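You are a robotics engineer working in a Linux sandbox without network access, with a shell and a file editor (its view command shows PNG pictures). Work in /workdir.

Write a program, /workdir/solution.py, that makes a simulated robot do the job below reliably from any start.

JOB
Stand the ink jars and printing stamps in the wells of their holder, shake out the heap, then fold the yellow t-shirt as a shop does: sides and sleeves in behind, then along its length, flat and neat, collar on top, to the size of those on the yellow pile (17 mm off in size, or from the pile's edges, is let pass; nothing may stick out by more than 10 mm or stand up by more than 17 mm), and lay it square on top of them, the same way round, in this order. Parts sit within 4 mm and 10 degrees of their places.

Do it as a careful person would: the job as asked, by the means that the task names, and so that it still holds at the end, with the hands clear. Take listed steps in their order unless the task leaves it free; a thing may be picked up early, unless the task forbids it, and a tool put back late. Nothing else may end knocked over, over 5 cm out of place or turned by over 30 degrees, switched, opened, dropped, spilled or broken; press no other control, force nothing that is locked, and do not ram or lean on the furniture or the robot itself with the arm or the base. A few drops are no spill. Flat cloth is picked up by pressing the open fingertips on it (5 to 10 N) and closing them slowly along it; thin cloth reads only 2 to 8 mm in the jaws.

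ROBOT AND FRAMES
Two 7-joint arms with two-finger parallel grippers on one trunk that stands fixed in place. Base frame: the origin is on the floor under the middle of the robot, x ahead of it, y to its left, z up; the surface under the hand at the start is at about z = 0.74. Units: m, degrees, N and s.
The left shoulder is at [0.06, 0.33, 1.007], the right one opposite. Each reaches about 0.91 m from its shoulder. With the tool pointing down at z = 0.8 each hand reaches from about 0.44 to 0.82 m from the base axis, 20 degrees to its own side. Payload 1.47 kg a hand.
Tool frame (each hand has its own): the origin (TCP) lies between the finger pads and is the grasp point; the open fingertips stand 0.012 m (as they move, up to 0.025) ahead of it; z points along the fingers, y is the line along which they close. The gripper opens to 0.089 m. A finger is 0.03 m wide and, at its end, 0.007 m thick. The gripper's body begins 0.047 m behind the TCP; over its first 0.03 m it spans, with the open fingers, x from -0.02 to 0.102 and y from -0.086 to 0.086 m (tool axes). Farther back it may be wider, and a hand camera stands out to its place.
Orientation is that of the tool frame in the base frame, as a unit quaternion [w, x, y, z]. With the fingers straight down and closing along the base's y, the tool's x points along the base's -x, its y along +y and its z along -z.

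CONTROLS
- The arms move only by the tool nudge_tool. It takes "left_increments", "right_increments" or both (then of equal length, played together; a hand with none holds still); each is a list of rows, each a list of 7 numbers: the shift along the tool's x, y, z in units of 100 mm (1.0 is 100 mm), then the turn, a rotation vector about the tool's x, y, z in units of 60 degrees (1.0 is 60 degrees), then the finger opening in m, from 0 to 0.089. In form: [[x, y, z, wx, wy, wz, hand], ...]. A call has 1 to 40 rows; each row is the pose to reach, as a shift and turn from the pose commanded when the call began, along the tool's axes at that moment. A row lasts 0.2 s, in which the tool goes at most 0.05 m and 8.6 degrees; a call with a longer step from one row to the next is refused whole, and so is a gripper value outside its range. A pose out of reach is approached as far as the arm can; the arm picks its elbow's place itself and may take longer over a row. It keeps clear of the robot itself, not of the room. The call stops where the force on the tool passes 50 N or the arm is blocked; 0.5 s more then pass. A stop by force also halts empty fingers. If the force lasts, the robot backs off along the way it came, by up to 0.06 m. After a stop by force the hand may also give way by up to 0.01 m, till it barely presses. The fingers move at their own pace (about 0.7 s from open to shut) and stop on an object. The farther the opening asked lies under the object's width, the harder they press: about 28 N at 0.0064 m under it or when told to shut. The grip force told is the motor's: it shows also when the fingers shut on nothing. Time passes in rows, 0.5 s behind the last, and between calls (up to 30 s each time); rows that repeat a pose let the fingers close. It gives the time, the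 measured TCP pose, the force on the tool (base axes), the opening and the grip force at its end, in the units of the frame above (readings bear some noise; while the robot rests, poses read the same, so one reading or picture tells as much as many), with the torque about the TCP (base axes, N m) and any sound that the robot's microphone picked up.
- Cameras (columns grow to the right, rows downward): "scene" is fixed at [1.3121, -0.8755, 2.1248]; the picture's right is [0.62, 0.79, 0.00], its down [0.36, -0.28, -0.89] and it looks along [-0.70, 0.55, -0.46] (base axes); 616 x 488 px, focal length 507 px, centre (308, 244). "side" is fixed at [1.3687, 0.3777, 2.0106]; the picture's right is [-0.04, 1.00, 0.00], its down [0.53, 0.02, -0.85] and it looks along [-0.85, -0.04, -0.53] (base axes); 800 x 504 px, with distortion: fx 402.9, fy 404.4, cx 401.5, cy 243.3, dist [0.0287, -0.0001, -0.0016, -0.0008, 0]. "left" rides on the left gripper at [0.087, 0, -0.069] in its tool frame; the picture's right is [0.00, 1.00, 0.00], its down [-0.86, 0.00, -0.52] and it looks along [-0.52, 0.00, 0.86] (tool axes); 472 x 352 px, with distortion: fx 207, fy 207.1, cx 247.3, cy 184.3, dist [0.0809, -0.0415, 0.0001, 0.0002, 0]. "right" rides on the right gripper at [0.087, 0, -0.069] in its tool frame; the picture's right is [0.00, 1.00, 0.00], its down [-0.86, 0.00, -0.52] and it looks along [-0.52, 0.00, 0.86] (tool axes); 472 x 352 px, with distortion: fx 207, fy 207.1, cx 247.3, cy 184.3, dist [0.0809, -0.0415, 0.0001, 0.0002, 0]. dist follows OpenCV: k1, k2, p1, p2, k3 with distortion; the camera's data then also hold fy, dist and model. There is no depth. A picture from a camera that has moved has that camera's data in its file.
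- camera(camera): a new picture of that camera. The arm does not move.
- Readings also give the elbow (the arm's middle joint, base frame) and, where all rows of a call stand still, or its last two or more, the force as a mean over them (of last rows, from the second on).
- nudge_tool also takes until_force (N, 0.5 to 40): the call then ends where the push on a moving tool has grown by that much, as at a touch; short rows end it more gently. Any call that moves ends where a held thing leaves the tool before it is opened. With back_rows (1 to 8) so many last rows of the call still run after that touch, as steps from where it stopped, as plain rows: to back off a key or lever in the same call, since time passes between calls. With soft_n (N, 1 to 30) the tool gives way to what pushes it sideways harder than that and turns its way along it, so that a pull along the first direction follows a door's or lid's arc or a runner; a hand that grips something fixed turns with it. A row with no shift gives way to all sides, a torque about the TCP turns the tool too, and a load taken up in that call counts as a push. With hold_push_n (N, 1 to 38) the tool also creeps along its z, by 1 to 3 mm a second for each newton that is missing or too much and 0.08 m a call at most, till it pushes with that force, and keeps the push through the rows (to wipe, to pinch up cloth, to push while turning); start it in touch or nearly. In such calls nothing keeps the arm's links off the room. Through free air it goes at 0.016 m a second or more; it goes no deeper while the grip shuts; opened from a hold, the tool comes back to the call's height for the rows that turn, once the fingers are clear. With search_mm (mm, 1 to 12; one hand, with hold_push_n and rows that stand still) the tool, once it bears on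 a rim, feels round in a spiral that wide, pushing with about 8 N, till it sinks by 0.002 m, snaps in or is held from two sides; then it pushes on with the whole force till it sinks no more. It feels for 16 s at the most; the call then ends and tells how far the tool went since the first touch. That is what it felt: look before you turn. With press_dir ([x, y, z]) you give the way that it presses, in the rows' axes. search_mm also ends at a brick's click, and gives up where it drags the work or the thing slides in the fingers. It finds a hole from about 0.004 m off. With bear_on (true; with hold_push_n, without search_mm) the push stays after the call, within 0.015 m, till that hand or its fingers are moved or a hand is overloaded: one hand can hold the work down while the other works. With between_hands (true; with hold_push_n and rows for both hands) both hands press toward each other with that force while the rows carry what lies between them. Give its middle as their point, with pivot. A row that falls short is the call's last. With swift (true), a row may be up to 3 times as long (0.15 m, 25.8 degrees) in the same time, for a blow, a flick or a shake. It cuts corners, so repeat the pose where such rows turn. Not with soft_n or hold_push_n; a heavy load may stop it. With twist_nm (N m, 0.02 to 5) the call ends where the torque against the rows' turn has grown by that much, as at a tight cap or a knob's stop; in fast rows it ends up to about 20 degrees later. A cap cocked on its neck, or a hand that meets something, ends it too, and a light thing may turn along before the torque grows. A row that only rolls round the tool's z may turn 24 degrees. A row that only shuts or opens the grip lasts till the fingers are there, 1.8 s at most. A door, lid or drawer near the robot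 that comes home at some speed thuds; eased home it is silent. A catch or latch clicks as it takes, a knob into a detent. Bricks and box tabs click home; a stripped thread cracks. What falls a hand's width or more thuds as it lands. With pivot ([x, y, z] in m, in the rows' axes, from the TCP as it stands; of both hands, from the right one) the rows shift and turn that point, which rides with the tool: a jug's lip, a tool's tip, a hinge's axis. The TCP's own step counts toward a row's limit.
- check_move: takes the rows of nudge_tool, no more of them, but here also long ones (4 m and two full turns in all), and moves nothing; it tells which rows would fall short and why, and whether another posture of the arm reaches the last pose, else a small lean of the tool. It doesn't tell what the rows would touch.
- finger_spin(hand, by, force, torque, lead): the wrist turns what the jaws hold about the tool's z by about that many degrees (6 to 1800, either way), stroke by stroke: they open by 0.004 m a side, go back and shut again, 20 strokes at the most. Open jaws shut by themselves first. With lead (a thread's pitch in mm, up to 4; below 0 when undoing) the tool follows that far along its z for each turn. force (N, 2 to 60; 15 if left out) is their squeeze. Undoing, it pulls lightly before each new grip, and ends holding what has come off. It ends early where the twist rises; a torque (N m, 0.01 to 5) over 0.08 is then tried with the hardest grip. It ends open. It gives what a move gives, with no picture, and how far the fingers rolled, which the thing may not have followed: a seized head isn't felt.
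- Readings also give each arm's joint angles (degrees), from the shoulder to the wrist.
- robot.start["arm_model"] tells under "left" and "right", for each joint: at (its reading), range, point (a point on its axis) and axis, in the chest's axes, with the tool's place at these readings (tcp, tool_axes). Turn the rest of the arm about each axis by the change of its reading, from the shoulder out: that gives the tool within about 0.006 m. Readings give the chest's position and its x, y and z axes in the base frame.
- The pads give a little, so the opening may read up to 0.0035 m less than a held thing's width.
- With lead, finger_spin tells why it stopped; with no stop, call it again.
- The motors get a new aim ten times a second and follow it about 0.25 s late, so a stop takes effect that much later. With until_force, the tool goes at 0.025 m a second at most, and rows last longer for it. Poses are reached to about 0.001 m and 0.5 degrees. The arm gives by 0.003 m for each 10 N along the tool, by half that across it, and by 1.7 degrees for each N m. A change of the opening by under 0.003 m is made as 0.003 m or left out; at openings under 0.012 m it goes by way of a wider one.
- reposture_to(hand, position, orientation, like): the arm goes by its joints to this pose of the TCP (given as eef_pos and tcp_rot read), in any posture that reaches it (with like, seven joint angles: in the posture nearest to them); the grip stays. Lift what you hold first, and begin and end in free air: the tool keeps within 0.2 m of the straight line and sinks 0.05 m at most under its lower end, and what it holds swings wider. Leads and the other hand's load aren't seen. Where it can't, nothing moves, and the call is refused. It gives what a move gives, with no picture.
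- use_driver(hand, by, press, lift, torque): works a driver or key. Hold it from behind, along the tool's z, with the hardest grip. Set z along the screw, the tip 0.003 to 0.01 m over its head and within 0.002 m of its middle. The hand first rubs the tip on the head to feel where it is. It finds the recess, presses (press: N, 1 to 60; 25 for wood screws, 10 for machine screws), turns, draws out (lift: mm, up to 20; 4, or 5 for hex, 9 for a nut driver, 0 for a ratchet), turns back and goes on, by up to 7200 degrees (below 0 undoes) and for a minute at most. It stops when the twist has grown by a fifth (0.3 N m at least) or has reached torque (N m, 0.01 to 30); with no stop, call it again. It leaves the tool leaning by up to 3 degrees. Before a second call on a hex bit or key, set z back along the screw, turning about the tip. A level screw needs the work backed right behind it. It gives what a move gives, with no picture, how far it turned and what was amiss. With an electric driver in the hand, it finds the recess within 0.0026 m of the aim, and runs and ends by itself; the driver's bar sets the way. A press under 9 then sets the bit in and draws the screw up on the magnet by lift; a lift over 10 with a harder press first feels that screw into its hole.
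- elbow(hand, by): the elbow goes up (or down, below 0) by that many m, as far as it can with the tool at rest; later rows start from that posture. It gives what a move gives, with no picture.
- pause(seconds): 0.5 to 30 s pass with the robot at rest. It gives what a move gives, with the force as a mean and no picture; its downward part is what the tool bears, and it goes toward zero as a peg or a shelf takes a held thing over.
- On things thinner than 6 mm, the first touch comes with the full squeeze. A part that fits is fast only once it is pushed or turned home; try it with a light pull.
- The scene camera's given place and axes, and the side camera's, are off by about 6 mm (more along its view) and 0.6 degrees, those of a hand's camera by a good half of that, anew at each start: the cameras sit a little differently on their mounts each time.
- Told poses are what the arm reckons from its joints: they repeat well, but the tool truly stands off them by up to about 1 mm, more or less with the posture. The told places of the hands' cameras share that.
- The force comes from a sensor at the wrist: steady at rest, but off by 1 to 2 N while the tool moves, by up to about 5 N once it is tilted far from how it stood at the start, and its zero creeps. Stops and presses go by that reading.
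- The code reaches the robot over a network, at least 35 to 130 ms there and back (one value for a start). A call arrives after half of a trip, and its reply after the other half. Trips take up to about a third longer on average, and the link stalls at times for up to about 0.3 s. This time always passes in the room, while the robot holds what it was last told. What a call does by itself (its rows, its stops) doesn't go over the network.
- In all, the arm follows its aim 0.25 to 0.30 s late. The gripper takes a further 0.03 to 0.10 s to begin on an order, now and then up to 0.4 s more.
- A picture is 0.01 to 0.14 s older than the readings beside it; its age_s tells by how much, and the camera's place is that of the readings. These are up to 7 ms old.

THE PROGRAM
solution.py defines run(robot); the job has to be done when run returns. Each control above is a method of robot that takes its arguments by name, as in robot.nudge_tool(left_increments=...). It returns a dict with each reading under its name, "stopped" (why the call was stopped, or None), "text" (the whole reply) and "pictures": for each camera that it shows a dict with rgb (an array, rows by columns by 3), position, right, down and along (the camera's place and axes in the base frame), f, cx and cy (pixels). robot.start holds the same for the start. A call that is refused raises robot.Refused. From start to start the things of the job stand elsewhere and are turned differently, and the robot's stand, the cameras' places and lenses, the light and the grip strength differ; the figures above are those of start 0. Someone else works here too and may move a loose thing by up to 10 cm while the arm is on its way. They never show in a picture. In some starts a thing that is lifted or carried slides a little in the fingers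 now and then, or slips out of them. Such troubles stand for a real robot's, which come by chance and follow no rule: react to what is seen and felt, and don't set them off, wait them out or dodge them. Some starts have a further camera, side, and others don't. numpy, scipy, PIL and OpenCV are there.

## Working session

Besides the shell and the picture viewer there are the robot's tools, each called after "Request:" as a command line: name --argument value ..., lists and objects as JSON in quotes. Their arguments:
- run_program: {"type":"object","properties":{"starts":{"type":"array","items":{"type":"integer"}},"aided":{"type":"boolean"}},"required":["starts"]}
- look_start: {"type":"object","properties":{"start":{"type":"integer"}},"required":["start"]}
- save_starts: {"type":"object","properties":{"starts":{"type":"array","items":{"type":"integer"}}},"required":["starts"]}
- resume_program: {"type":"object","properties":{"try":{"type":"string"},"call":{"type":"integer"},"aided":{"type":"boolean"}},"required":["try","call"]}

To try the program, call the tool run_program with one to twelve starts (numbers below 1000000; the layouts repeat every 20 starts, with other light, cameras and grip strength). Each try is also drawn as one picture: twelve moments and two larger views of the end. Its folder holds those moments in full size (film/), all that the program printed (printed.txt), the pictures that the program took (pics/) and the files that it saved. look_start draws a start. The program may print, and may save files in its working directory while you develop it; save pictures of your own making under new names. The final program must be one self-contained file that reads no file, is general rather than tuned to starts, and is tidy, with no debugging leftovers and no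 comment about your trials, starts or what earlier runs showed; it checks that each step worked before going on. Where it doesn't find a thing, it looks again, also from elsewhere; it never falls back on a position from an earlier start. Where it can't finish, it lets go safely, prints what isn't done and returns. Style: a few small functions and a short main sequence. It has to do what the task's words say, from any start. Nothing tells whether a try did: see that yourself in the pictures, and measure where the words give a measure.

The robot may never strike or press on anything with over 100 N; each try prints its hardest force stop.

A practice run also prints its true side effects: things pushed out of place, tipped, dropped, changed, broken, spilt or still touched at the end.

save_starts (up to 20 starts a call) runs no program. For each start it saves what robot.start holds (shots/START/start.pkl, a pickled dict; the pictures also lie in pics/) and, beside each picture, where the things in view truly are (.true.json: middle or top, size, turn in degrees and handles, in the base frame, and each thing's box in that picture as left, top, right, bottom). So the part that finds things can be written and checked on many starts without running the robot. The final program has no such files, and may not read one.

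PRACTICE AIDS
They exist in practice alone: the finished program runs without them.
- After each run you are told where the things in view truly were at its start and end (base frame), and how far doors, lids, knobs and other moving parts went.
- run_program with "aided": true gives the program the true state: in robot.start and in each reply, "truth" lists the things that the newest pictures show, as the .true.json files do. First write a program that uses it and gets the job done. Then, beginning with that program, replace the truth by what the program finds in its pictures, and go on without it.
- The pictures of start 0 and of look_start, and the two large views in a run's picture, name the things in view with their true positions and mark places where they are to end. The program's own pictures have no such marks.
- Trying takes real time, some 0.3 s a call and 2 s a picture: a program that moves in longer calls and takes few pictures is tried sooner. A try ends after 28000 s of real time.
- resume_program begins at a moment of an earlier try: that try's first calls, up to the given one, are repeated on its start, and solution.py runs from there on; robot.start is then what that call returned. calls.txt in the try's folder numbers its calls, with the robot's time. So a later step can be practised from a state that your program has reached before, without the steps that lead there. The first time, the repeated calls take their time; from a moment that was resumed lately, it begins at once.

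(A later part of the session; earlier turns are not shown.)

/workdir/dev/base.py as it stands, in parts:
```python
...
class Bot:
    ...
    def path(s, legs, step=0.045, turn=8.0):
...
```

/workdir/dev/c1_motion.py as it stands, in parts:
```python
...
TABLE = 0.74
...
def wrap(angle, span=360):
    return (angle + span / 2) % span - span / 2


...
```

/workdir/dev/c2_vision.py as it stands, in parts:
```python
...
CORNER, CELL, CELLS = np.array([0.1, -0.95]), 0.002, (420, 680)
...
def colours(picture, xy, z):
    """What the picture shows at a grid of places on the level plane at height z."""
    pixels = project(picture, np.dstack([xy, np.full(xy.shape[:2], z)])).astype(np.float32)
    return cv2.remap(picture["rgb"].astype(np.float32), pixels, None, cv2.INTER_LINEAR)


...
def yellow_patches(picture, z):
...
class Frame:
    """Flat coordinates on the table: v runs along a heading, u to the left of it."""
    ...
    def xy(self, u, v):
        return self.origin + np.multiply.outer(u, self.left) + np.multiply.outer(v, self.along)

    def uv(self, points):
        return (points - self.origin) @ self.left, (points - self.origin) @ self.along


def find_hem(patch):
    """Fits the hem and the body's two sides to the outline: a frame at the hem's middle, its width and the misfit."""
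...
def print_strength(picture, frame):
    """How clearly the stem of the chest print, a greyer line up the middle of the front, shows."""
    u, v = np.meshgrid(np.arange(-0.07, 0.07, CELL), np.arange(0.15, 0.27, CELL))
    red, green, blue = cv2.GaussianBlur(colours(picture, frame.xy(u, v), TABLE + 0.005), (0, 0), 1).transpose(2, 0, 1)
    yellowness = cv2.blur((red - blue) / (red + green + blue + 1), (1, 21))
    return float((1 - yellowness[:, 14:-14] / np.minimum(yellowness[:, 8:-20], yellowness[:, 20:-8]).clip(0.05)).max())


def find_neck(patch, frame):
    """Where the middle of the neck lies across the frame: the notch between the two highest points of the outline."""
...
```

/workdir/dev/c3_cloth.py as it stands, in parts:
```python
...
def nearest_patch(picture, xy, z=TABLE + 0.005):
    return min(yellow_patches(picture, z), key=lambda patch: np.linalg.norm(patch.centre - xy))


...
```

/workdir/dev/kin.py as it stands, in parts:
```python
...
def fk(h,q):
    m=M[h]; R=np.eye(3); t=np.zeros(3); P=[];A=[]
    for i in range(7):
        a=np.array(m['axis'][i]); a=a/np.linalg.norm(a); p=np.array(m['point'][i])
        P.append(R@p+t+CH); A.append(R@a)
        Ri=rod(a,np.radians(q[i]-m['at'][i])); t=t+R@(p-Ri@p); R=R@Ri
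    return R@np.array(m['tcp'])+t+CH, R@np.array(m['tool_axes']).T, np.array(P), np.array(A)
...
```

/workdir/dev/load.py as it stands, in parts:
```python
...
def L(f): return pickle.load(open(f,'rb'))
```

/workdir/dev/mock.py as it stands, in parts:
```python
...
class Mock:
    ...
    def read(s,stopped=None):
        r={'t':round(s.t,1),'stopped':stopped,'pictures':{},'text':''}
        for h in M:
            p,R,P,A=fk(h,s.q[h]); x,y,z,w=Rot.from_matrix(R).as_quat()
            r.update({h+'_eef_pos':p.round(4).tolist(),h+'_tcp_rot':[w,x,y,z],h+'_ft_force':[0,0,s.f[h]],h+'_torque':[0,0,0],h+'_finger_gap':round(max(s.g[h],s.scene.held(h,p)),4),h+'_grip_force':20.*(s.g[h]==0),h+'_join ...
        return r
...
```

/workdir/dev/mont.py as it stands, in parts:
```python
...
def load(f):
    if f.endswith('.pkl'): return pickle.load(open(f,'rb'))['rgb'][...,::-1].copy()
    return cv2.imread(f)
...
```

```bash
cd /workdir; cat dev/sheet.py dev/omont.py dev/load.py dev/m4.py; for d in runs/009_start*; do echo $d $(grep -v '^  \[' $d/log.txt | grep -E 'taut|SNAP' | sed -e 's/SNAP [0-9]* //' -e 's/call //' | grep -v -E 'pile0|raw' | tr '\n' '|'); done
```

```text
import sys, glob, os, pickle, cv2, numpy as np
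sys.path.insert(0,'/workdir/dev')
exec(open('/workdir/dev/load.py').read())
def hmap(p, c, half=0.17, res=0.002, z0=0.735, z1=0.85):
    xy=np.asarray(c)+np.stack(np.meshgrid(np.arange(-half,half,res),np.arange(-half,half,res),indexing='ij'),-1)
    zs=np.arange(z0,z1,0.002); S=[]
    for z in zs:
        a,b=[np.log(colours(q,xy,z).sum(2)+20) for q in (p,p['mate'])]
        a,b=[cv2.GaussianBlur(t,(0,0),0.6)-cv2.GaussianBlur(t,(0,0),3) for t in (a,b)]
        G=lambda t:cv2.GaussianBlur(t,(0,0),2.6)
        S.append(G(a*b)/np.sqrt(G(a*a)*G(b*b)+1e-9))
    S=gaussian_filter1d(np.array(S),0.8,axis=0); h=cv2.medianBlur(zs[S.argmax(0)].astype(np.float32),5)
    return xy,h,S.max(0)
def tile(f,size=340):
    p=L(f); T=[]
    if 'raw' in f: 
        im=p['rgb'][...,::-1]; T=[cv2.resize(im,(int(size*im.shape[1]/im.shape[0]),size),interpolation=cv2.INTER_AREA)]
    else:
        t=p.get('truth'); half=float(os.environ.get('H',0.24))
        c=t['centre'][:2] if t and not ('pile0' in f or 'near' in f) else (p['position']+p['along']*(0.76-p['position'][2])/p['along'][2])[:2]
        z=t['centre'][2]+0.005 if t else 0.75
        res=2*half/size; xy=np.asarray(c)+np.stack(np.meshgrid(*[np.arange(size)*res-half]*2,indexing='ij'),-1)
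        im=colours(p,xy,z); im=(im*min(2,200/np.percentile(im[...,0],97))).clip(0,255).astype(np.uint8)[...,::-1].copy()
        if t:
            for q,col in zip(t['own_corners']+[t['neck']],[(0,0,255),(255,0,255),(255,0,0),(255,255,0),(255,255,255)]): cv2.circle(im,(int((q[1]-c[1]+half)/res),int((q[0]-c[0]+half)/res)),3,col,1)
            cv2.putText(im,'%.3f'%t['top_z'],(3,size-5),0,0.42,(255,255,255),1)
        T=[im]
        if 'mate' in p and not os.environ.get('NOH'):
            xy,h,q=hmap(p,c,half); r,g,b=colours(p,xy,z).transpose(2,0,1); m=(r-b>0.42*r+4)
            base=0.782 if t and t['centre'][2]>0.775 else 0.74
            v=cv2.applyColorMap(((h-base)/0.05*255).clip(0,255).astype(np.uint8),cv2.COLORMAP_TURBO); v[~m]=0
            v=cv2.resize(v,(size,size)); k=cv2.erode(m.astype(np.uint8),np.ones((7,7)))>0
            if k.any(): cv2.putText(v,'p10/50/90/99 '+' '.join('%d'%(1000*(x-base)) for x in np.percentile(h[k],[10,50,90,99])),(3,size-5),0,0.42,(255,255,255),1)
            T.append(v)
    im=np.hstack(T); cv2.putText(im,f.split('/')[-2].split('start')[-1]+' '+os.path.basename(f)[5:-4],(3,12),0,0.42,(255,255,255),1); return im
if __name__=='__main__':
    out,size,W=sys.argv[1],int(sys.argv[2]),int(sys.argv[3]); rows=[[]]
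    for f in sys.argv[4:]:
        if f=='/': rows.append([]); continue
        im=tile(f,size)
        if sum(t.shape[1] for t in rows[-1])+im.shape[1]>W: rows.append([])
        rows[-1].append(im)
    rows=[np.hstack(r) for r in rows if r]; W=max(r.shape[1] for r in rows)
    cv2.imwrite(out,np.vstack([cv2.copyMakeBorder(r,0,0,0,W-r.shape[1],0) for r in rows]))
import sys, glob, os
sys.path.insert(0,'/workdir/dev')
from base import *
# omont out scale rundir...  : one row per run, ortho of each shot
out,sc=sys.argv[1],float(sys.argv[2]); pat=os.environ.get('PAT','shot*')
rows=[]
X=eval(os.environ.get('X','(0.17,0.83)')); Y=eval(os.environ.get('Y','(-0.58,0.14)')); RS=0.002/sc
for d in sys.argv[3:]:
    T=[]
    for f in sorted(glob.glob(d+'/'+pat+'.pkl')):
        p=pickle.load(open(f,'rb'))
        if p['along'][2]<-0.75 and 'raw' not in f:
            Y0=Y
            if 'pile' in f: Y=(-0.68-(Y[1]-Y[0])/2,-0.68+(Y[1]-Y[0])/2)
            im=ortho(p,z=float(os.environ.get('Z',0.745)),x=X,y=Y,res=RS)[...,::-1].copy()
            if 'truth' in p:
                t=p['truth']
                for q,c in zip(t['own_corners']+[t['neck']],[(0,0,255),(255,0,255),(255,0,0),(255,255,0),(255,255,255)]):
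                    cv2.circle(im,(int((q[1]-Y[0])/RS),int((q[0]-X[0])/RS)),4,c,1)
            Y=Y0
        else: im=cv2.resize(p['rgb'][...,::-1],(len(np.arange(*Y,RS)),len(np.arange(*X,RS))),interpolation=cv2.INTER_AREA)
        cv2.putText(im,d.split('_')[-1]+' '+os.path.basename(f)[5:-4],(3,12),0,0.42,(255,255,255),1); T.append(im)
    if T: rows.append(np.hstack([t[:min(u.shape[0] for u in T)] for t in T]))
W=max(r.shape[1] for r in rows); K=int(os.environ.get('K',1))
rows=[cv2.copyMakeBorder(r,0,0,0,W-r.shape[1],0) for r in rows]
while len(rows)%K: rows.append(rows[0]*0)
rows=[np.hstack(rows[i:i+K]) for i in range(0,len(rows),K)]; W*=K
cv2.imwrite(out,np.vstack([cv2.copyMakeBorder(r,0,0,0,W-r.shape[1],0) for r in rows]))
import glob,pickle,sys,time,os
for f in sorted(glob.glob('/workdir/dev/c[0-9]_*.py')): exec(compile(open(f).read(),f,'exec'))
def L(f): return pickle.load(open(f,'rb'))
import sys,os; sys.path[:0]=['/workdir/dev','/workdir']
from mock import *
import solution as S
os.makedirs('/tmp/m',exist_ok=True); os.chdir('/tmp/m')
PILES=[((.594,-.614),-121),((.643,-.699),-106),((.657,-.69),-72),((.449,-.675),-108),((.556,-.661),-58),((.593,-.759),-91)]
class Sc:
    def held(s,h,p): return .004
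    def show(s):
        f=sys._getframe()
        while f.f_code.co_name!='body': f=f.f_back
        v=f.f_locals; c,y=PILES[n%6]
        if 'way' in v: c,y=v['way'][-1].origin,v['way'][-1].course-90
        return [],[{'name':'folded','centre':[*c,.771],'yaw':y}]+[{'name':'fabric ink jar' if x<.5 else 'printing stamp','centre':[x,.13,.77],'yaw':0,'tilt':0} for x in (.315,.383,.451,.516,.572)]
for n in map(int,sys.argv[1:]):
    print('start',n); open('log.txt','w'); m=Mock(n,Sc()); S.run(m); print(m.t); os.system('grep -A8 -e goal -e Trace log.txt | grep -v "^  \[" | grep -v -e SNAP -e slabs')
runs/009_start0 heap 7 0.851|taut 0.498|A 22 0.768|B 36 0.765|F 51 0.784|S 64 0.784|L 77 0.793|pile1 92 0.843|
runs/009_start1 heap 7 0.851|taut 0.45|A 22 0.768|B 37 0.771|taut 0.367|F 53 0.765|S 65 0.777|L 79 0.799|pile1 98 0.838|
runs/009_start10 heap 7 0.851|taut 0.464|A 23 0.771|B 37 0.775|F 52 0.77|S 65 0.781|L 78 0.796|pile1 97 0.841|
runs/009_start11 heap 7 0.851|taut 0.467|A 22 0.77|taut 0.451|A2 38 0.774|B 51 0.776|F 66 0.769|S 78 0.789|L 92 0.788|pile1 111 0.843|
runs/009_start2 heap 7 0.851|taut 0.441|A 21 0.781|B 34 0.771|F 49 0.767|S 62 0.777|L 75 0.791|pile1 90 0.852|
runs/009_start3 heap 7 0.851|taut 0.474|A 22 0.804|
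runs/009_start4 heap 7 0.851|taut 0.436|A 22 0.783|B 36 0.77|taut 0.355|F 52 0.772|S 65 0.78|L 78 0.795|pile1 98 0.834|
runs/009_start5 heap 7 0.851|taut 0.441|A 23 0.771|B 38 0.776|taut 0.339|F 53 0.773|S 66 0.778|L 79 0.799|pile1 98 0.857|
runs/009_start6 heap 7 0.851|taut 0.415|A 22 0.772|
runs/009_start7 heap 7 0.851|taut 0.47|A 22 0.767|B 36 0.771|F 50 0.766|S 63 0.773|L 76 0.792|pile1 91 0.846|
runs/009_start8 heap 7 0.851|taut 0.5|A 22 0.829|
runs/009_start9 heap 7 0.851|taut 0.478|A 23 0.771|B 37 0.775|taut 0.36|F 52 0.764|S 65 0.775|L 78 0.784|pile1 94 0.828|
```

```bash
cd /workdir; H=0.3 python dev/sheet.py v/a.png 250 1500 $(for s in 9 7 4 1 2; do ls runs/009_start$s/shot*_{heap,A,B,F,S,L}.pkl | sort; echo /; done); python dev/sheet.py v/b.png 330 1320 runs/012_start{0,1,2,3}/shot*pile0.pkl; cat dev/mock.py
```

```text
"""Kinematic stand-in for the robot: checks row limits, reach and arm clearance; pictures come from a callback."""
import sys, pickle, numpy as np, cv2
sys.path.insert(0,'/workdir/dev')
from kin import fk, M, Rot
import base
class Refused(Exception): pass
def ik(h,p,R,q0):
    q=np.array(q0,float); rg=np.array(M[h]['range'])
    for it in range(40):
        pp,RR,P,A=fk(h,q)
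        e=np.r_[p-pp,0.3*Rot.from_matrix(R@RR.T).as_rotvec()]
        if np.linalg.norm(e)<3e-4 and it>2: break
        J=np.vstack([np.cross(A,pp-P).T,0.3*A.T]); Ji=J.T@np.linalg.inv(J@J.T+5e-4*np.eye(6))
        dq=Ji@e
        if it<3:
            nv=np.linalg.svd(J)[2][-1]; dq+=nv*(nv@np.radians([-0.15*q[0],0,-0.25*q[2],0,-0.1*q[4],0,0]))
        dq*=min(1,0.3/max(1e-9,np.abs(dq).max())); q=np.clip(q+np.degrees(dq),rg[:,0],rg[:,1])
    return q
def spheres(h,q,g):
    p,R,P,A=fk(h,q); S=[]
    for a,b,r in ((P[0]-[0,0,.25],P[0],.06),(P[0],P[3],.06),(P[3],P[4],.052),(P[4],P[6],.05),(P[6],p-R[:,2]*.1,.045)):
        S+=[(*(a+(b-a)*k),r) for k in np.linspace(0,1,8)]
    for v,r in (([.08,0,-.07],.028),([.04,0,-.07],.025),([0,g/2+.015,-.05],.022),([0,-g/2-.015,-.05],.022),([0,g/2,.005],.015),([0,-g/2,.005],.015)): S.append((*(p+R@v),r))
    return np.array(S)
class Mock:
    Refused=Refused
    def __init__(s,n,scene):
        s.start=pickle.load(open(f'/workdir/shots/{n}/start.pkl','rb')); s.scene=scene; s.t=0; s.k=0
        s.q={h:np.array(s.start[h+'_joint angles']) for h in M}; s.g={h:.089 for h in M}; s.f={h:0 for h in M}
    def read(s,stopped=None):
        r={'t':round(s.t,1),'stopped':stopped,'pictures':{},'text':''}
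        for h in M:
            p,R,P,A=fk(h,s.q[h]); x,y,z,w=Rot.from_matrix(R).as_quat()
            r.update({h+'_eef_pos':p.round(4).tolist(),h+'_tcp_rot':[w,x,y,z],h+'_ft_force':[0,0,s.f[h]],h+'_torque':[0,0,0],h+'_finger_gap':round(max(s.g[h],s.scene.held(h,p)),4),h+'_grip_force':20.*(s.g[h]==0),h+'_joint angles':s.q[h].round(1).tolist(),h+'_elbow':P[3].tolist()})
        return r
    def nudge_tool(s,left_increments=None,right_increments=None,swift=False,until_force=None,**kw):
        s.k+=1; I={h:np.array(v) for h,v in (('left',left_increments),('right',right_increments)) if v is not None}
        P0={h:fk(h,s.q[h])[:2] for h in I}; m=3 if swift else 1; clear=9; short=0; stop=None; s.f={h:0 for h in M}
        for h,v in I.items():
            assert 1<=len(v)<=40 and (v[:,6]>=0).all() and (v[:,6]<=0.089).all(), v[:,6]
            d=np.linalg.norm(np.diff(np.vstack([np.zeros(3),v[:,:3]]),axis=0),axis=1).max()/10
            R=Rot.from_rotvec(np.vstack([np.zeros(3),v[:,3:6]])*60,degrees=True); a=np.degrees((R[:-1].inv()*R[1:]).magnitude()).max()
            if d>0.05*m or a>8.6*m: raise Refused(f'{h} step {d} {a}')
        for i in range(len(v)):
            for h,v in I.items():
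                p=P0[h][0]+P0[h][1]@v[i,:3]/10; R=P0[h][1]@Rot.from_rotvec(v[i,3:6]*60,degrees=True).as_matrix()
                s.q[h]=ik(h,p,R,s.q[h]); s.g[h]=v[i,6]; pp,RR=fk(h,s.q[h])[:2]
                e=np.linalg.norm(pp-p)+0.1*Rot.from_matrix(R@RR.T).magnitude()
                if e>short: short=e; where=(h,p.round(2),s.q[h].round())
                s.f[h]=7*((pp+RR[:,2]*.025)[2]-.013*abs(RR[2,0])-(s.g[h]/2+.005)*abs(RR[2,1])<0.749)
                if until_force and (pp+RR[:,2]*.025)[2]-.013*abs(RR[2,0])-(s.g[h]/2+.005)*abs(RR[2,1])<0.744: stop='changed by '+h; s.f[h]=3
            A,B=(spheres(h,s.q[h],s.g[h]) for h in M)
            clear=min(clear,(np.linalg.norm(A[:,None,:3]-B[None,:,:3],axis=2)-A[:,None,3]-B[None,:,3]).min()); s.t+=.2
            if until_force and until_force<4 and len(I)==2 and i==max(0,len(v)-5): stop='changed by'
            if stop: break
        s.t+=.6
        if short>0.004: print('  MOCK',s.k,'short',round(short,3),*where)
        if clear<0.02: print('  MOCK',s.k,'clearance',round(clear,3),{h:fk(h,s.q[h])[0].round(2).tolist() for h in M})
        return s.read(stop)
    def reposture_to(s,hand,position,orientation,like):
        s.k+=1; s.t+=3; R=Rot.from_quat(np.roll(orientation,-1)).as_matrix(); s.q[hand]=ik(hand,np.array(position),R,like); s.f[hand]=0
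        e=np.linalg.norm(fk(hand,s.q[hand])[0]-position)
        if e>0.003: print('  MOCK',s.k,'reposture short',hand,np.round(position,2),s.q[hand].round())
        return s.read()
    def pause(s,seconds): s.k+=1; s.t+=seconds; return s.read()
    def camera(s,camera):
        s.k+=1; pic=dict(s.start['pictures'][camera])
        if camera in M:
            p,R=fk(camera,s.q[camera])[:2]
            pic.update(position=p+R@[.087,0,-.069],right=R@[0,1,0],down=R@[-.857,0,-.515],along=R@[-.515,0,.857])
        im=np.zeros_like(pic['rgb']); im[:]=(85,100,80); polys,truth=s.scene.show()
        for poly,col in polys: cv2.fillPoly(im,[(base.project(pic,poly)*16).astype(np.int32)],col,cv2.LINE_AA,4)
        pic['rgb']=im
        return {'stopped':None,'pictures':{camera:pic},'truth':truth}Traceback (most recent call last):
  File "/workdir/dev/sheet.py", line 40, in <module>
    im=tile(f,size)
  File "/workdir/dev/sheet.py", line 15, in tile
    p=L(f); T=[]
  File "<string>", line 3, in L
FileNotFoundError: [Errno 2] No such file or directory: 'runs/012_start0/shot*pile0.pkl'
```

View /workdir/v/a.png

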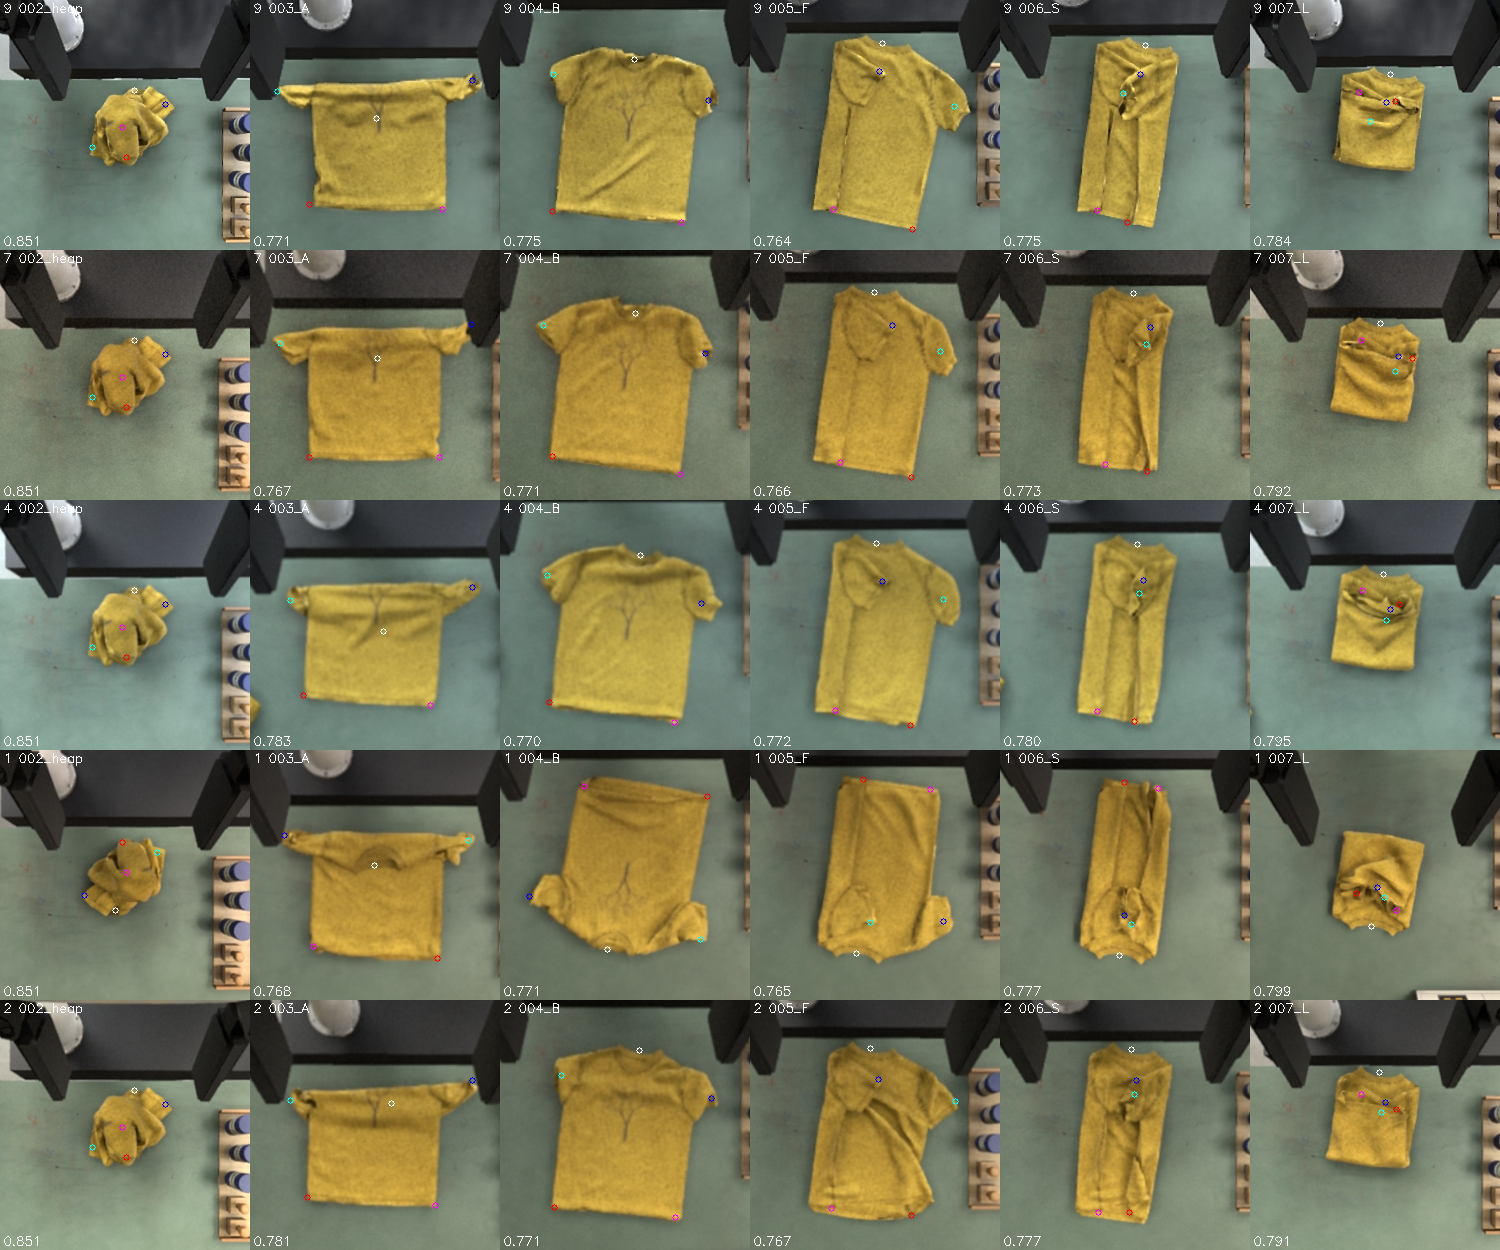

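```bash
cd /workdir; ls runs; ls runs/010*/ runs/011*/ | grep shot; python dev/sheet.py v/b.png 300 1500 $(ls runs/012_start*/shot*pile0.pkl | awk 'NR%3==2' | head -5) / $(ls runs/010*/shot* runs/011*/shot* | grep -v raw)
```

```text
002_start0
003_start0
004_start1
004_start2
004_start3
004_start4
004_start5
004_start6
005_start0
005_start1
005_start2
005_start3
005_start7
005_start8
006_start0
006_start1
006_start10
006_start11
006_start2
006_start3
006_start4
006_start5
006_start6
006_start7
006_start8
006_start9
007_start0
007_start10
007_start12
007_start14
007_start15
007_start18
007_start19
007_start2
007_start4
007_start7
007_start8
007_start9
008_start0
008_start1
008_start10
008_start11
008_start2
008_start3
008_start4
008_start5
008_start6
008_start7
008_start8
008_start9
009_start0
009_start1
009_start10
009_start11
009_start2
009_start3
009_start4
009_start5
009_start6
009_start7
009_start8
009_start9
010_start9
011_start9
012_start10
012_start11
012_start12
012_start13
012_start14
012_start15
012_start17
012_start18
012_start4
012_start7
012_start8
012_start9
shot_001_S.pkl
shot_002_rawhang.pkl
shot_003_rawmid.pkl
shot_004_rawlow.pkl
shot_005_L.pkl
shot_006_pile0.pkl
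shot_007_near.pkl
shot_008_pile1.pkl
shot_001_L.pkl
shot_002_rawhang.pkl
shot_003_P.pkl
```

View /workdir/v/b.png

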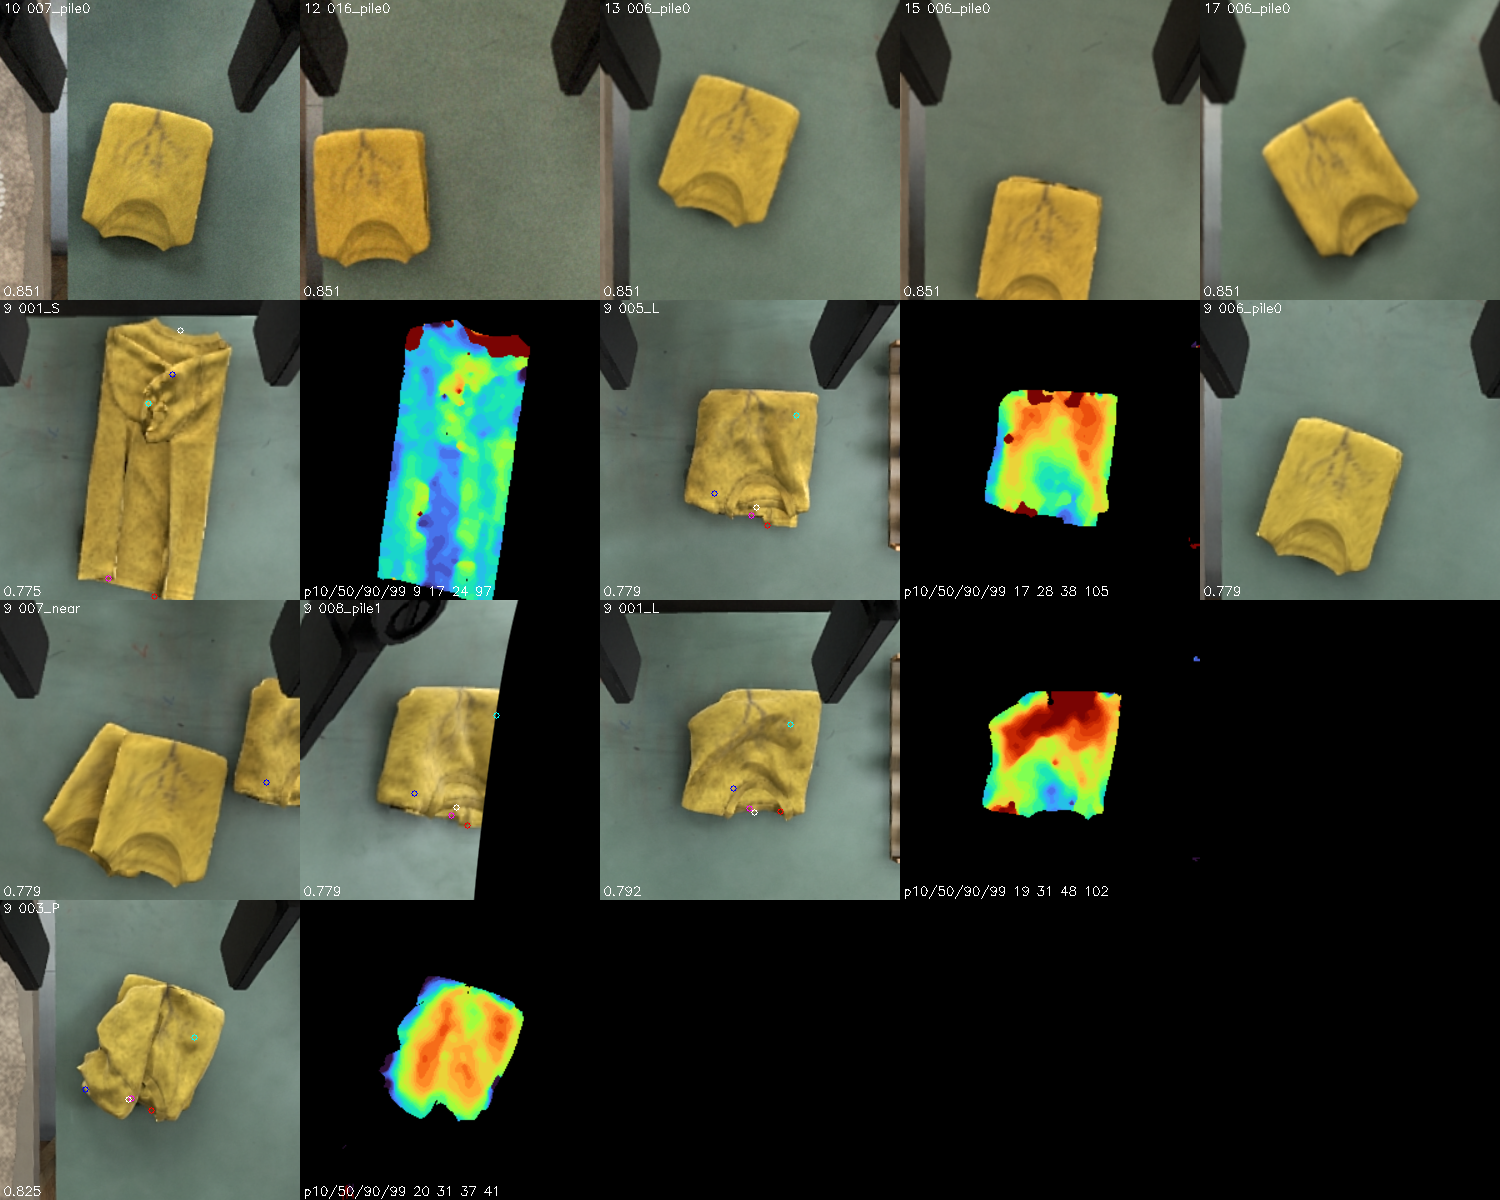

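```bash
cd /workdir; cat > dev/t4.py <<'E'
exec(open('/workdir/dev/load.py').read())
def find_pile(patch):
    centre, size, angle = cv2.minAreaRect(patch.rim.astype(np.float32))
    fr=[Frame(centre, wrap(angle + 90*k)) for k in range(4)]
    sc=[find_neck(patch,f)[1] for f in fr]
    return fr[int(np.argmax(sc))], size, np.round(sorted(sc)[::-1],3)
for f in sorted(glob.glob('runs/012_*/shot*pile0.pkl'))[::2]+sorted(glob.glob('runs/012_*/shot*near.pkl'))[:5]:
    p=L(f); s=sorted((x for x in p['all'] if x['name'].startswith('folded')),key=lambda x:x['centre'][2])
    c=np.array(s[-1]['centre'][:2]); patch=min(yellow_patches(p,0.772),key=lambda q:np.linalg.norm(q.centre-c))
    fr,size,sc=find_pile(patch)
    print(f[9:17],f[-13:-4],np.round(1000*(fr.origin-c)),round(wrap(fr.course-s[-1]['yaw']-90),1),np.round(sorted(size),3),sc,'low',np.round(1000*(np.array(s[0]['centre'][:2])-c)),round(s[0]['yaw']-s[1]['yaw'],1))
E
python dev/t4.py; grep -h -E '^(A|B) misfit' runs/009_start{0,1,5,11,2,4,7,9,10}/log.txt | awk '{printf "%s %s %s %s | ", $1,$3,$7,$9} NR%2==0{print ""}'; for d in runs/012_start*; do echo $d $(grep -E '^lower' $d/log.txt | awk '{print $3}'); done; cat dev/t2.py dev/t3.py
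```

```text
start10/ 006_pile0 [-4. -2.] -179.3 [0.185 0.228] [0.1   0.08  0.055 0.038] low [-2.  1.] -3.0
start11/ 006_pile0 [-5. -4.] -179.8 [0.191 0.225] [0.099 0.077 0.065 0.042] low [-2.  3.] -3.0
start12/ 016_pile0 [-4.  3.] -179.8 [0.186 0.22 ] [0.097 0.074 0.072 0.054] low [0. 5.] -3.0
start12/ 019_pile0 [-5.  1.] -179.2 [0.18  0.217] [0.1   0.078 0.074 0.066] low [-4. -3.] 0.0
start13/ 007_pile0 [ 4. 12.] -179.2 [0.184 0.219] [0.099 0.078 0.064 0.064] low [-2.  6.] -2.0
start15/ 006_pile0 [-5.  5.] -179.9 [0.182 0.223] [0.097 0.083 0.064 0.056] low [-2. -1.] -2.0
start15/ 009_pile0 [0. 1.] -178.4 [0.18  0.219] [0.1   0.076 0.067 0.06 ] low [-3. -4.] 0.0
start17/ 007_pile0 [5. 2.] -178.9 [0.188 0.228] [0.101 0.082 0.049 0.035] low [-4. -2.] -3.0
start18/ 006_pile0 [-1. -1.] 179.9 [0.188 0.223] [0.098 0.075 0.055 0.051] low [-2.  5.] -2.0
start18/ 009_pile0 [-1. -1.] -178.8 [0.184 0.223] [0.101 0.077 0.062 0.054] low [-4.  2.] 0.0
start4/s 017_pile0 [-1.  5.] -178.6 [0.182 0.222] [0.1   0.081 0.061 0.06 ] low [-2.  9.] -3.0
start7/s 006_pile0 [-2. -1.] -179.6 [0.186 0.221] [0.099 0.076 0.065 0.059] low [-2.  3.] -2.0
start7/s 009_pile0 [-4.  0.] -179.1 [0.183 0.22 ] [0.099 0.08  0.067 0.053] low [-4.  1.] -1.0
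start8/s 017_pile0 [-2.  3.] -179.4 [0.178 0.215] [0.097 0.079 0.075 0.071] low [-2.  5.] -3.0
start9/s 007_pile0 [-1.  7.] -179.4 [0.181 0.217] [0.101 0.075 0.069 0.067] low [-2.  5.] -2.0
start12/ _018_near [-4. -2.] -178.5 [0.18  0.221] [0.098 0.082 0.065 0.063] low [-4. -8.] 0.0
start13/ _008_near [ 2. 11.] -179.2 [0.183 0.221] [0.098 0.08  0.062 0.054] low [-2. -6.] -3.0
start15/ _008_near [1. 1.] -179.6 [0.18  0.217] [0.096 0.078 0.068 0.059] low [-4. -7.] -2.0
start17/ _008_near [4. 2.] -180.0 [0.188 0.229] [0.103 0.08  0.041 0.036] low [-3. -7.] -1.0
start18/ _008_near [-2. -3.] -179.3 [0.185 0.225] [0.1   0.079 0.056 0.038] low [-3. -7.] -1.0
A 0.0011 0.319 0.026 | B 0.0010 0.320 0.084 | 
A 0.0014 0.319 0.020 | B 0.0013 0.318 0.105 | 
A 0.0010 0.313 0.084 | B 0.0009 0.302 0.169 | 
A 0.0013 0.317 0.023 | B 0.0015 0.321 0.156 | 
A 0.0008 0.317 0.110 | B 0.0006 0.317 0.105 | 
A 0.0008 0.320 0.152 | B 0.0006 0.319 0.167 | 
A 0.0014 0.319 0.077 | B 0.0005 0.322 0.100 | 
A 0.0012 0.316 0.162 | B 0.0006 0.317 0.171 | 
A 0.0007 0.320 0.131 | B 0.0011 0.321 0.162 | 
runs/012_start10 0.0226 -0.0041 0.02 0.0174 0.0176
runs/012_start11 0.0208 0.0219 0.0047 0.0166 0.0164
runs/012_start12 0.006 0.0025 0.0019 0.015 0.0059
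runs/012_start13 0.0014 0.0016 0.003 0.0049 0.0041
runs/012_start14 0.0227
runs/012_start15 0.0211 0.0033 0.0035 0.0155 0.0048
runs/012_start17 0.0177 0.0223 -0.0045 0.0159 0.0172
runs/012_start18 0.0042 -0.0044 0.0208 0.0152 0.0169
runs/012_start4 0.0214 0.0058 0.0026 0.0048 0.0044
runs/012_start7 0.0018 0.0197 0.0236 0.0162 -0.0038
runs/012_start8 0.0208 0.0211 0.0213 0.0175 0.0165
runs/012_start9 0.0224 0.0224 0.0237 0.0162 0.0171
exec(open('/workdir/dev/load.py').read())
acc=[];accj=[]
for d in sorted(glob.glob('/workdir/runs/012_*')):
    p=L(glob.glob(d+f'/*rawo1.pkl')[0])
    (f,s),=search(p,HOLDER,np.array([0.44,0.24]),0.2,range(-6,7,3),1)
    g,dz,s3=refine(p,HOLDER,f,True); p['position']=p['position']-at(g.origin-[0.44,0.2455],dz)
    out=d[-7:]
    for kind,name,n,turns in (('jar','fabric ink jar',3,[0]),('stamp','printing stamp',2,range(0,90,6))):
        T=np.array([x['centre'][:2] for x in p['all'] if x['name']==name])
        F=search(p,OUTLINES[kind],np.array([0.44,0.18]),0.26,turns,n+2); out+=' | '
        for f,s in F:
            g,_,s3=refine(p,OUTLINES[kind],f); e=g.origin-T[np.linalg.norm(T-g.origin,axis=1).argmin()]
            out+=' %.2f/%.2f'%(s,s3)+('(%.1f,%.1f%s)'%(*e*1000,'' if kind=='jar' else ',%.0f'%wrap(g.course,90)) if np.linalg.norm(e)<0.01 else 'x')
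    print(out)
    xy=Frame((0.544,0.133),0).xy(*np.meshgrid(np.arange(-0.04,0.04,0.0004),np.arange(-0.07,0.07,0.0004),indexing='ij'))
    acc.append([colours(p,xy,z) for z in (0.754,0.76,0.78,0.786)])
im=(np.hstack(np.mean(acc,0))*1.4).clip(0,255).astype(np.uint8)[...,::-1].copy()
for r in OUTLINES['stamp']:
  for c in (-0.028,0.028):
    for j in (0,1): im[int(round((r[1]+0.04)/0.0004)),int(round((r[0]+c+0.07)/0.0004))+350*(j+2*(r[2]>0.77))]=(0,255,0)
cv2.imwrite('/workdir/v/a.png',im)
exec(open('/workdir/dev/load.py').read())
G=(np.indices((5,5)).transpose(1,2,0)-2)
def col(p,xy,z,s): 
    r,g,b=np.median(colours(p,np.array(xy)+G*s,z).reshape(-1,3),0); return '%3d %.2f %.2f'%(r,r/g,b/g)
for d in sorted(glob.glob('/workdir/runs/012_*')):
    p=L(glob.glob(d+f'/*rawo1.pkl')[0])
    (f,s),=search(p,HOLDER,np.array([0.44,0.24]),0.2,range(-6,7,3),1)
    g,dz,s3=refine(p,HOLDER,f,True); p['position']=p['position']-at(g.origin-[0.44,0.2455],dz)
    print(d[-7:],'lid',col(p,(0.383,0.14),0.805,0.005),'knob',col(p,(0.516,0.133),0.78,0.003),'base',col(p,(0.503,0.146),0.76,0.002),'board',col(p,(0.5,0.175),0.745,0.003),'holder',col(p,(0.533,0.246),0.762,0.002),'well',col(p,(0.506,0.246),0.762,0.005),'table',col(p,(0.5,0.05),0.74,0.003), [tuple((1000*(refine(p,OUTLINES['jar'],Frame(c,0))[0].origin-c)).round(1).tolist()) for c in ((0.315,0.128),(0.383,0.14),(0.451,0.128))])
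for f in sorted(glob.glob('/workdir/runs/012_*/*rawo[34].pkl'))[::3]:
    p=L(f); T=[x for x in p['all'] if x['name']=='ink holder'][0]
    F=search(p,HOLDER,np.array([0.44,0.2]),0.28,range(-30,31,3),2); g,dz,s=refine(p,HOLDER,F[0][0],True)
    print(f[18:],[round(s,2) for _,s in F],(1000*(g.origin-T['centre'][:2])).round(1),round(g.course-T['yaw']-90,1),round(dz*1000,1),round(s,2))
```

View /workdir/start0/pics/000_side.png

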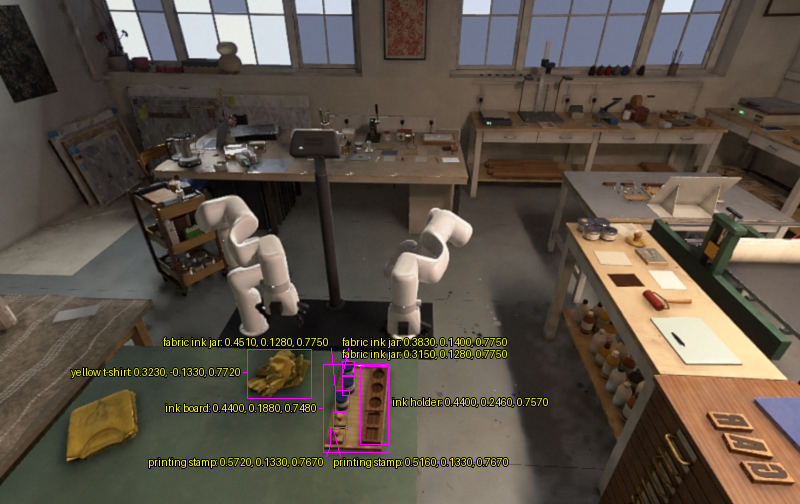

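```bash
cd /workdir; cat > dev/t5.py <<'E'
exec(open('/workdir/dev/load.py').read())
R={True:[],False:[]}; tiles={True:[],False:[]}
for f in sorted(glob.glob('runs/00[6789]_*/shot*_[AB]*.pkl')):
    p=L(f)
    if 'truth' not in p: continue
    try: patch=nearest_patch(p,(0.45,-0.2)); fr,w,m=find_hem(patch)
    except Exception: continue
    if m>0.003: continue
    c=np.array(p['truth']['own_corners'])[:,:2]; u,v=fr.uv(c)
    if max(abs(v[:2]))>0.05: continue
    up=bool(u[0]>u[1])
    U,V=np.meshgrid(np.arange(-0.05,0.0501,CELL),np.arange(0.17,0.25,CELL))
    im=colours(p,fr.xy(U,V),TABLE+0.007); r,g,b=cv2.GaussianBlur(im,(0,0),0.8).transpose(2,0,1)
    out=[]
    for q in ((r-b)/(r+g+b+1),):
        y=cv2.blur(q,(1,17))[8:-8]
        s=1-y[:,5:-5]/np.minimum(y[:,:-10],y[:,10:]).clip(0.05); k=np.unravel_index(s[:,10:-10].argmax(),s[:,10:-10].shape)
        out+=[round(float(s[:,10:-10].max()),3),int(k[1]-10)*2]
    R[up].append((*out,round(print_strength(p,fr),3),f[5:8]+f[14:16]+f[-6:-4])); tiles[up].append((out[0],im))
for k in R: print(k,len(R[k]),sorted(R[k])[:7],'...',sorted(R[k])[-7:])
rows=[np.hstack([t[1] for t in (sorted(tiles[k],key=lambda t:t[0])[:7]+sorted(tiles[k],key=lambda t:t[0])[-7:])]) for k in R]
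cv2.imwrite('v/a.png',cv2.resize(np.vstack(rows).clip(0,255).astype(np.uint8)[...,::-1],None,fx=2,fy=2))
E
python dev/t5.py; cat dev/kin.py | head -30; python - <<'E'
import json,glob
for i in range(20):
    T=json.load(open(glob.glob(f'/workdir/shots/{i}/pics/*scene.true.json')[0])); T=T if isinstance(T,list) else T['things']
    s=sorted((x for x in T if x['name'].startswith('folded')),key=lambda x:x['centre'][2])
    print((round(s[-1]['centre'][0],3),round(s[-1]['centre'][1],3),s[-1]['yaw']+90),end=',')
print([x for x in T if 'board' in x['name']])
E
```

```text
True 51 [(0.063, -4, 0.091, '0063/_B'), (0.064, -2, 0.082, '0060/_B'), (0.065, -2, 0.077, '0097/_A'), (0.067, -6, 0.076, '00712_A'), (0.07, -2, 0.095, '0077/_A'), (0.07, 0, 0.081, '0080/A2'), (0.072, -6, 0.084, '0090/_B')] ... [(0.137, 4, 0.162, '0099/_A'), (0.14, -2, 0.162, '00910_B'), (0.14, 2, 0.16, '00714_B'), (0.144, -4, 0.167, '0094/_B'), (0.146, -6, 0.169, '0095/_B'), (0.148, 2, 0.169, '0085/_B'), (0.151, 0, 0.171, '0099/_B')]
False 29 [(0.007, 10, 0.013, '0064/_B'), (0.011, -12, 0.022, '00719_B'), (0.012, -18, 0.028, '00718_B'), (0.012, -14, 0.021, '0068/_B'), (0.014, -18, 0.022, '0062/_B'), (0.015, 14, 0.015, '0065/_A'), (0.017, 4, 0.029, '00611_A')] ... [(0.029, 4, 0.065, '00610_B'), (0.032, -16, 0.029, '00712_B'), (0.032, -2, 0.044, '00710_B'), (0.032, 16, 0.053, '0070/_A'), (0.034, 20, 0.029, '0096/_A'), (0.04, -4, 0.026, '0090/_A'), (0.051, -20, 0.04, '0063/_A')]
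import pickle, numpy as np
from scipy.spatial.transform import Rotation as Rot
S=pickle.load(open('/workdir/shots/0/start.pkl','rb')); M=S['arm_model']; CH=np.array([0,0,1.007])
def rod(a,t):
    K=np.array([[0,-a[2],a[1]],[a[2],0,-a[0]],[-a[1],a[0],0]]); return np.eye(3)+np.sin(t)*K+(1-np.cos(t))*K@K
def fk(h,q):
    m=M[h]; R=np.eye(3); t=np.zeros(3); P=[];A=[]
    for i in range(7):
        a=np.array(m['axis'][i]); a=a/np.linalg.norm(a); p=np.array(m['point'][i])
        P.append(R@p+t+CH); A.append(R@a)
        Ri=rod(a,np.radians(q[i]-m['at'][i])); t=t+R@(p-Ri@p); R=R@Ri
    return R@np.array(m['tcp'])+t+CH, R@np.array(m['tool_axes']).T, np.array(P), np.array(A)
def ik(h,p,R,q0,n=60):
    q=np.array(q0,float); rg=np.array(M[h]['range']); R=R.as_matrix() if hasattr(R,'as_matrix') else R
    for _ in range(n):
        pp,RR,P,A=fk(h,q)
        e=np.r_[p-pp,0.3*Rot.from_matrix(R@RR.T).as_rotvec()]
        if np.linalg.norm(e)<3e-4: break
        J=np.vstack([np.cross(A,pp-P).T,0.3*A.T])
        dq=J.T@np.linalg.solve(J@J.T+1e-3*np.eye(6),e)
        dq*=min(1,0.3/np.abs(dq).max())
        q=np.clip(q+np.degrees(dq),rg[:,0],rg[:,1])
    return q,np.linalg.norm(e)
def down(yaw=0.0, pitch=0.0, roll=0.0):
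    return (Rot.from_euler("ZYX", [yaw, -pitch, roll], degrees=True) * Rot.from_quat([0, 1, 0, 0]))
def lean(R,az,t):
    return Rot.from_rotvec(np.radians(t)*np.array([np.sin(np.radians(az)),-np.cos(np.radians(az)),0]))*R
if __name__=='__main__':
    for h in M:
        p,R,P,A=fk(h,np.zeros(7)); print(h,p.round(3),R.round(2),P.round(3),A.round(2),sep='\n')Traceback (most recent call last):
  File "<stdin>", line 5, in <module>
IndexError: list index out of range
```

View /workdir/v/a.png

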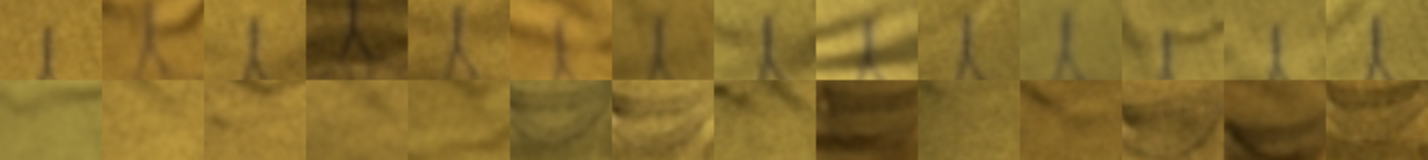

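```bash
cd /workdir; ls shots/0 shots/0/pics; python - <<'E'
import json,glob
for i in range(20):
  for f in glob.glob(f'/workdir/shots/{i}/**/*.true.json',recursive=True):
    T=json.load(open(f)); T=T if isinstance(T,list) else T['things']
    s=sorted((x for x in T if x['name'].startswith('folded')),key=lambda x:x['centre'][2])
    if s: print((round(s[-1]['centre'][0],3),round(s[-1]['centre'][1],3),s[-1]['yaw']+90),end=','); break
print([x for x in T if 'board' in x['name']])
E
python - <<'E'
import sys; sys.path.insert(0,'/workdir/dev')
from kin import *
for h in ['right']:
    p,R,P,A=fk(h,np.zeros(7)); print(P.round(3), M[h]['range'])
    print([round(np.linalg.norm(fk(h,[0,0,0,q,0,0,0])[2][4]-P[1]),3) for q in (120,140,150,155,160,165,170)])
E
```

```text
shots/0:
pics
start.pkl

shots/0/pics:
000_left.json
000_left.png
000_left.true.json
000_right.json
000_right.png
000_right.true.json
000_scene.json
000_scene.png
000_scene.true.json
000_side.json
000_side.png
000_side.true.json
[{'name': 'ink board', 'centre': [0.44, 0.188, 0.748], 'size': [0.19, 0.34, 0.017], 'yaw': -90.0, 'tilt': 0, 'foot_top_z': [0.74, 0.757], 'box': [152, 33, 268, 202]}]
[[ 0.06  -0.33   1.007]
 [ 0.06  -0.33   1.007]
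 [ 0.06  -0.33   1.3  ]
 [ 0.112 -0.33   1.3  ]
 [ 0.035 -0.33   1.643]
 [ 0.035 -0.33   1.643]
 [-0.041 -0.33   1.74 ]] [[-175.0, 175.0], [-116.0, 118.0], [-175.0, 175.0], [-3.0, 181.0], [-175.0, 175.0], [-95.0, 178.0], [-175.0, 175.0]]
[np.float64(0.431), np.float64(0.342), np.float64(0.293), np.float64(0.268), np.float64(0.242), np.float64(0.217), np.float64(0.191)]
```

```bash
cd /workdir; python - <<'E'
import json,glob
out=[]
for i in range(20):
  for f in sorted(glob.glob(f'/workdir/shots/{i}/pics/*.true.json')):
    T=json.load(open(f)); T=T if isinstance(T,list) else T['things']
    s=[x for x in T if 'shirt' in x['name'] and x['name']!='yellow t-shirt' or 'pile' in x['name']]
    if s: out.append((i,s[-1]['name'][:6],s[-1]['centre'][:2],s[-1]['yaw']+90)); break
print(out)
print({x['name'] for f in glob.glob('/workdir/shots/*/pics/*.true.json') for x in json.load(open(f))})
E
grep -h slabs runs/0{09,12}_*/log.txt | awk 'NR%3==1' | cut -c1-90; python - <<'E'
import pickle,glob
for f in sorted(glob.glob('/workdir/runs/0*/shot*pile0.pkl')):
    p=pickle.load(open(f,'rb'))
    for x in (p.get('all') or []):
        pass
E
grep -h -o 'folded[^;]*' runs/009_start0/*.txt | head -3; ls runs/009_start0
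```

```text
[]
slabs [([0.643, -0.699], -16.0), ([0.645, -0.7], -13.0)]
slabs [([0.47, -0.411], 34.0), ([0.474, -0.403], 34.0)]
slabs [([0.479, -0.397], 27.0), ([0.481, -0.391], 30.0)]
slabs [([0.607, -0.317], 51.0), ([0.611, -0.31], 53.0)]
slabs [([0.419, -0.443], 33.0), ([0.422, -0.436], 34.0)]
slabs [([0.452, -0.423], 34.0), ([0.455, -0.416], 35.0)]
slabs [([0.666, -0.212], 38.0)]
slabs [([0.43, -0.428], 27.0), ([0.434, -0.422], 30.0)]
slabs [([0.619, -0.654], -21.0), ([0.621, -0.659], -19.0)]
calls.txt
film
film.png
log.txt
pics
printed.txt
shot_001_pile0.pkl
shot_002_heap.pkl
shot_003_A.pkl
shot_004_B.pkl
shot_005_F.pkl
shot_006_S.pkl
shot_007_L.pkl
shot_008_raw.pkl
shot_009_raw.pkl
shot_010_pile1.pkl
shot_011_raw.pkl
solution.pyTraceback (most recent call last):
  File "<stdin>", line 9, in <module>
TypeError: string indices must be integers, not 'str'
```

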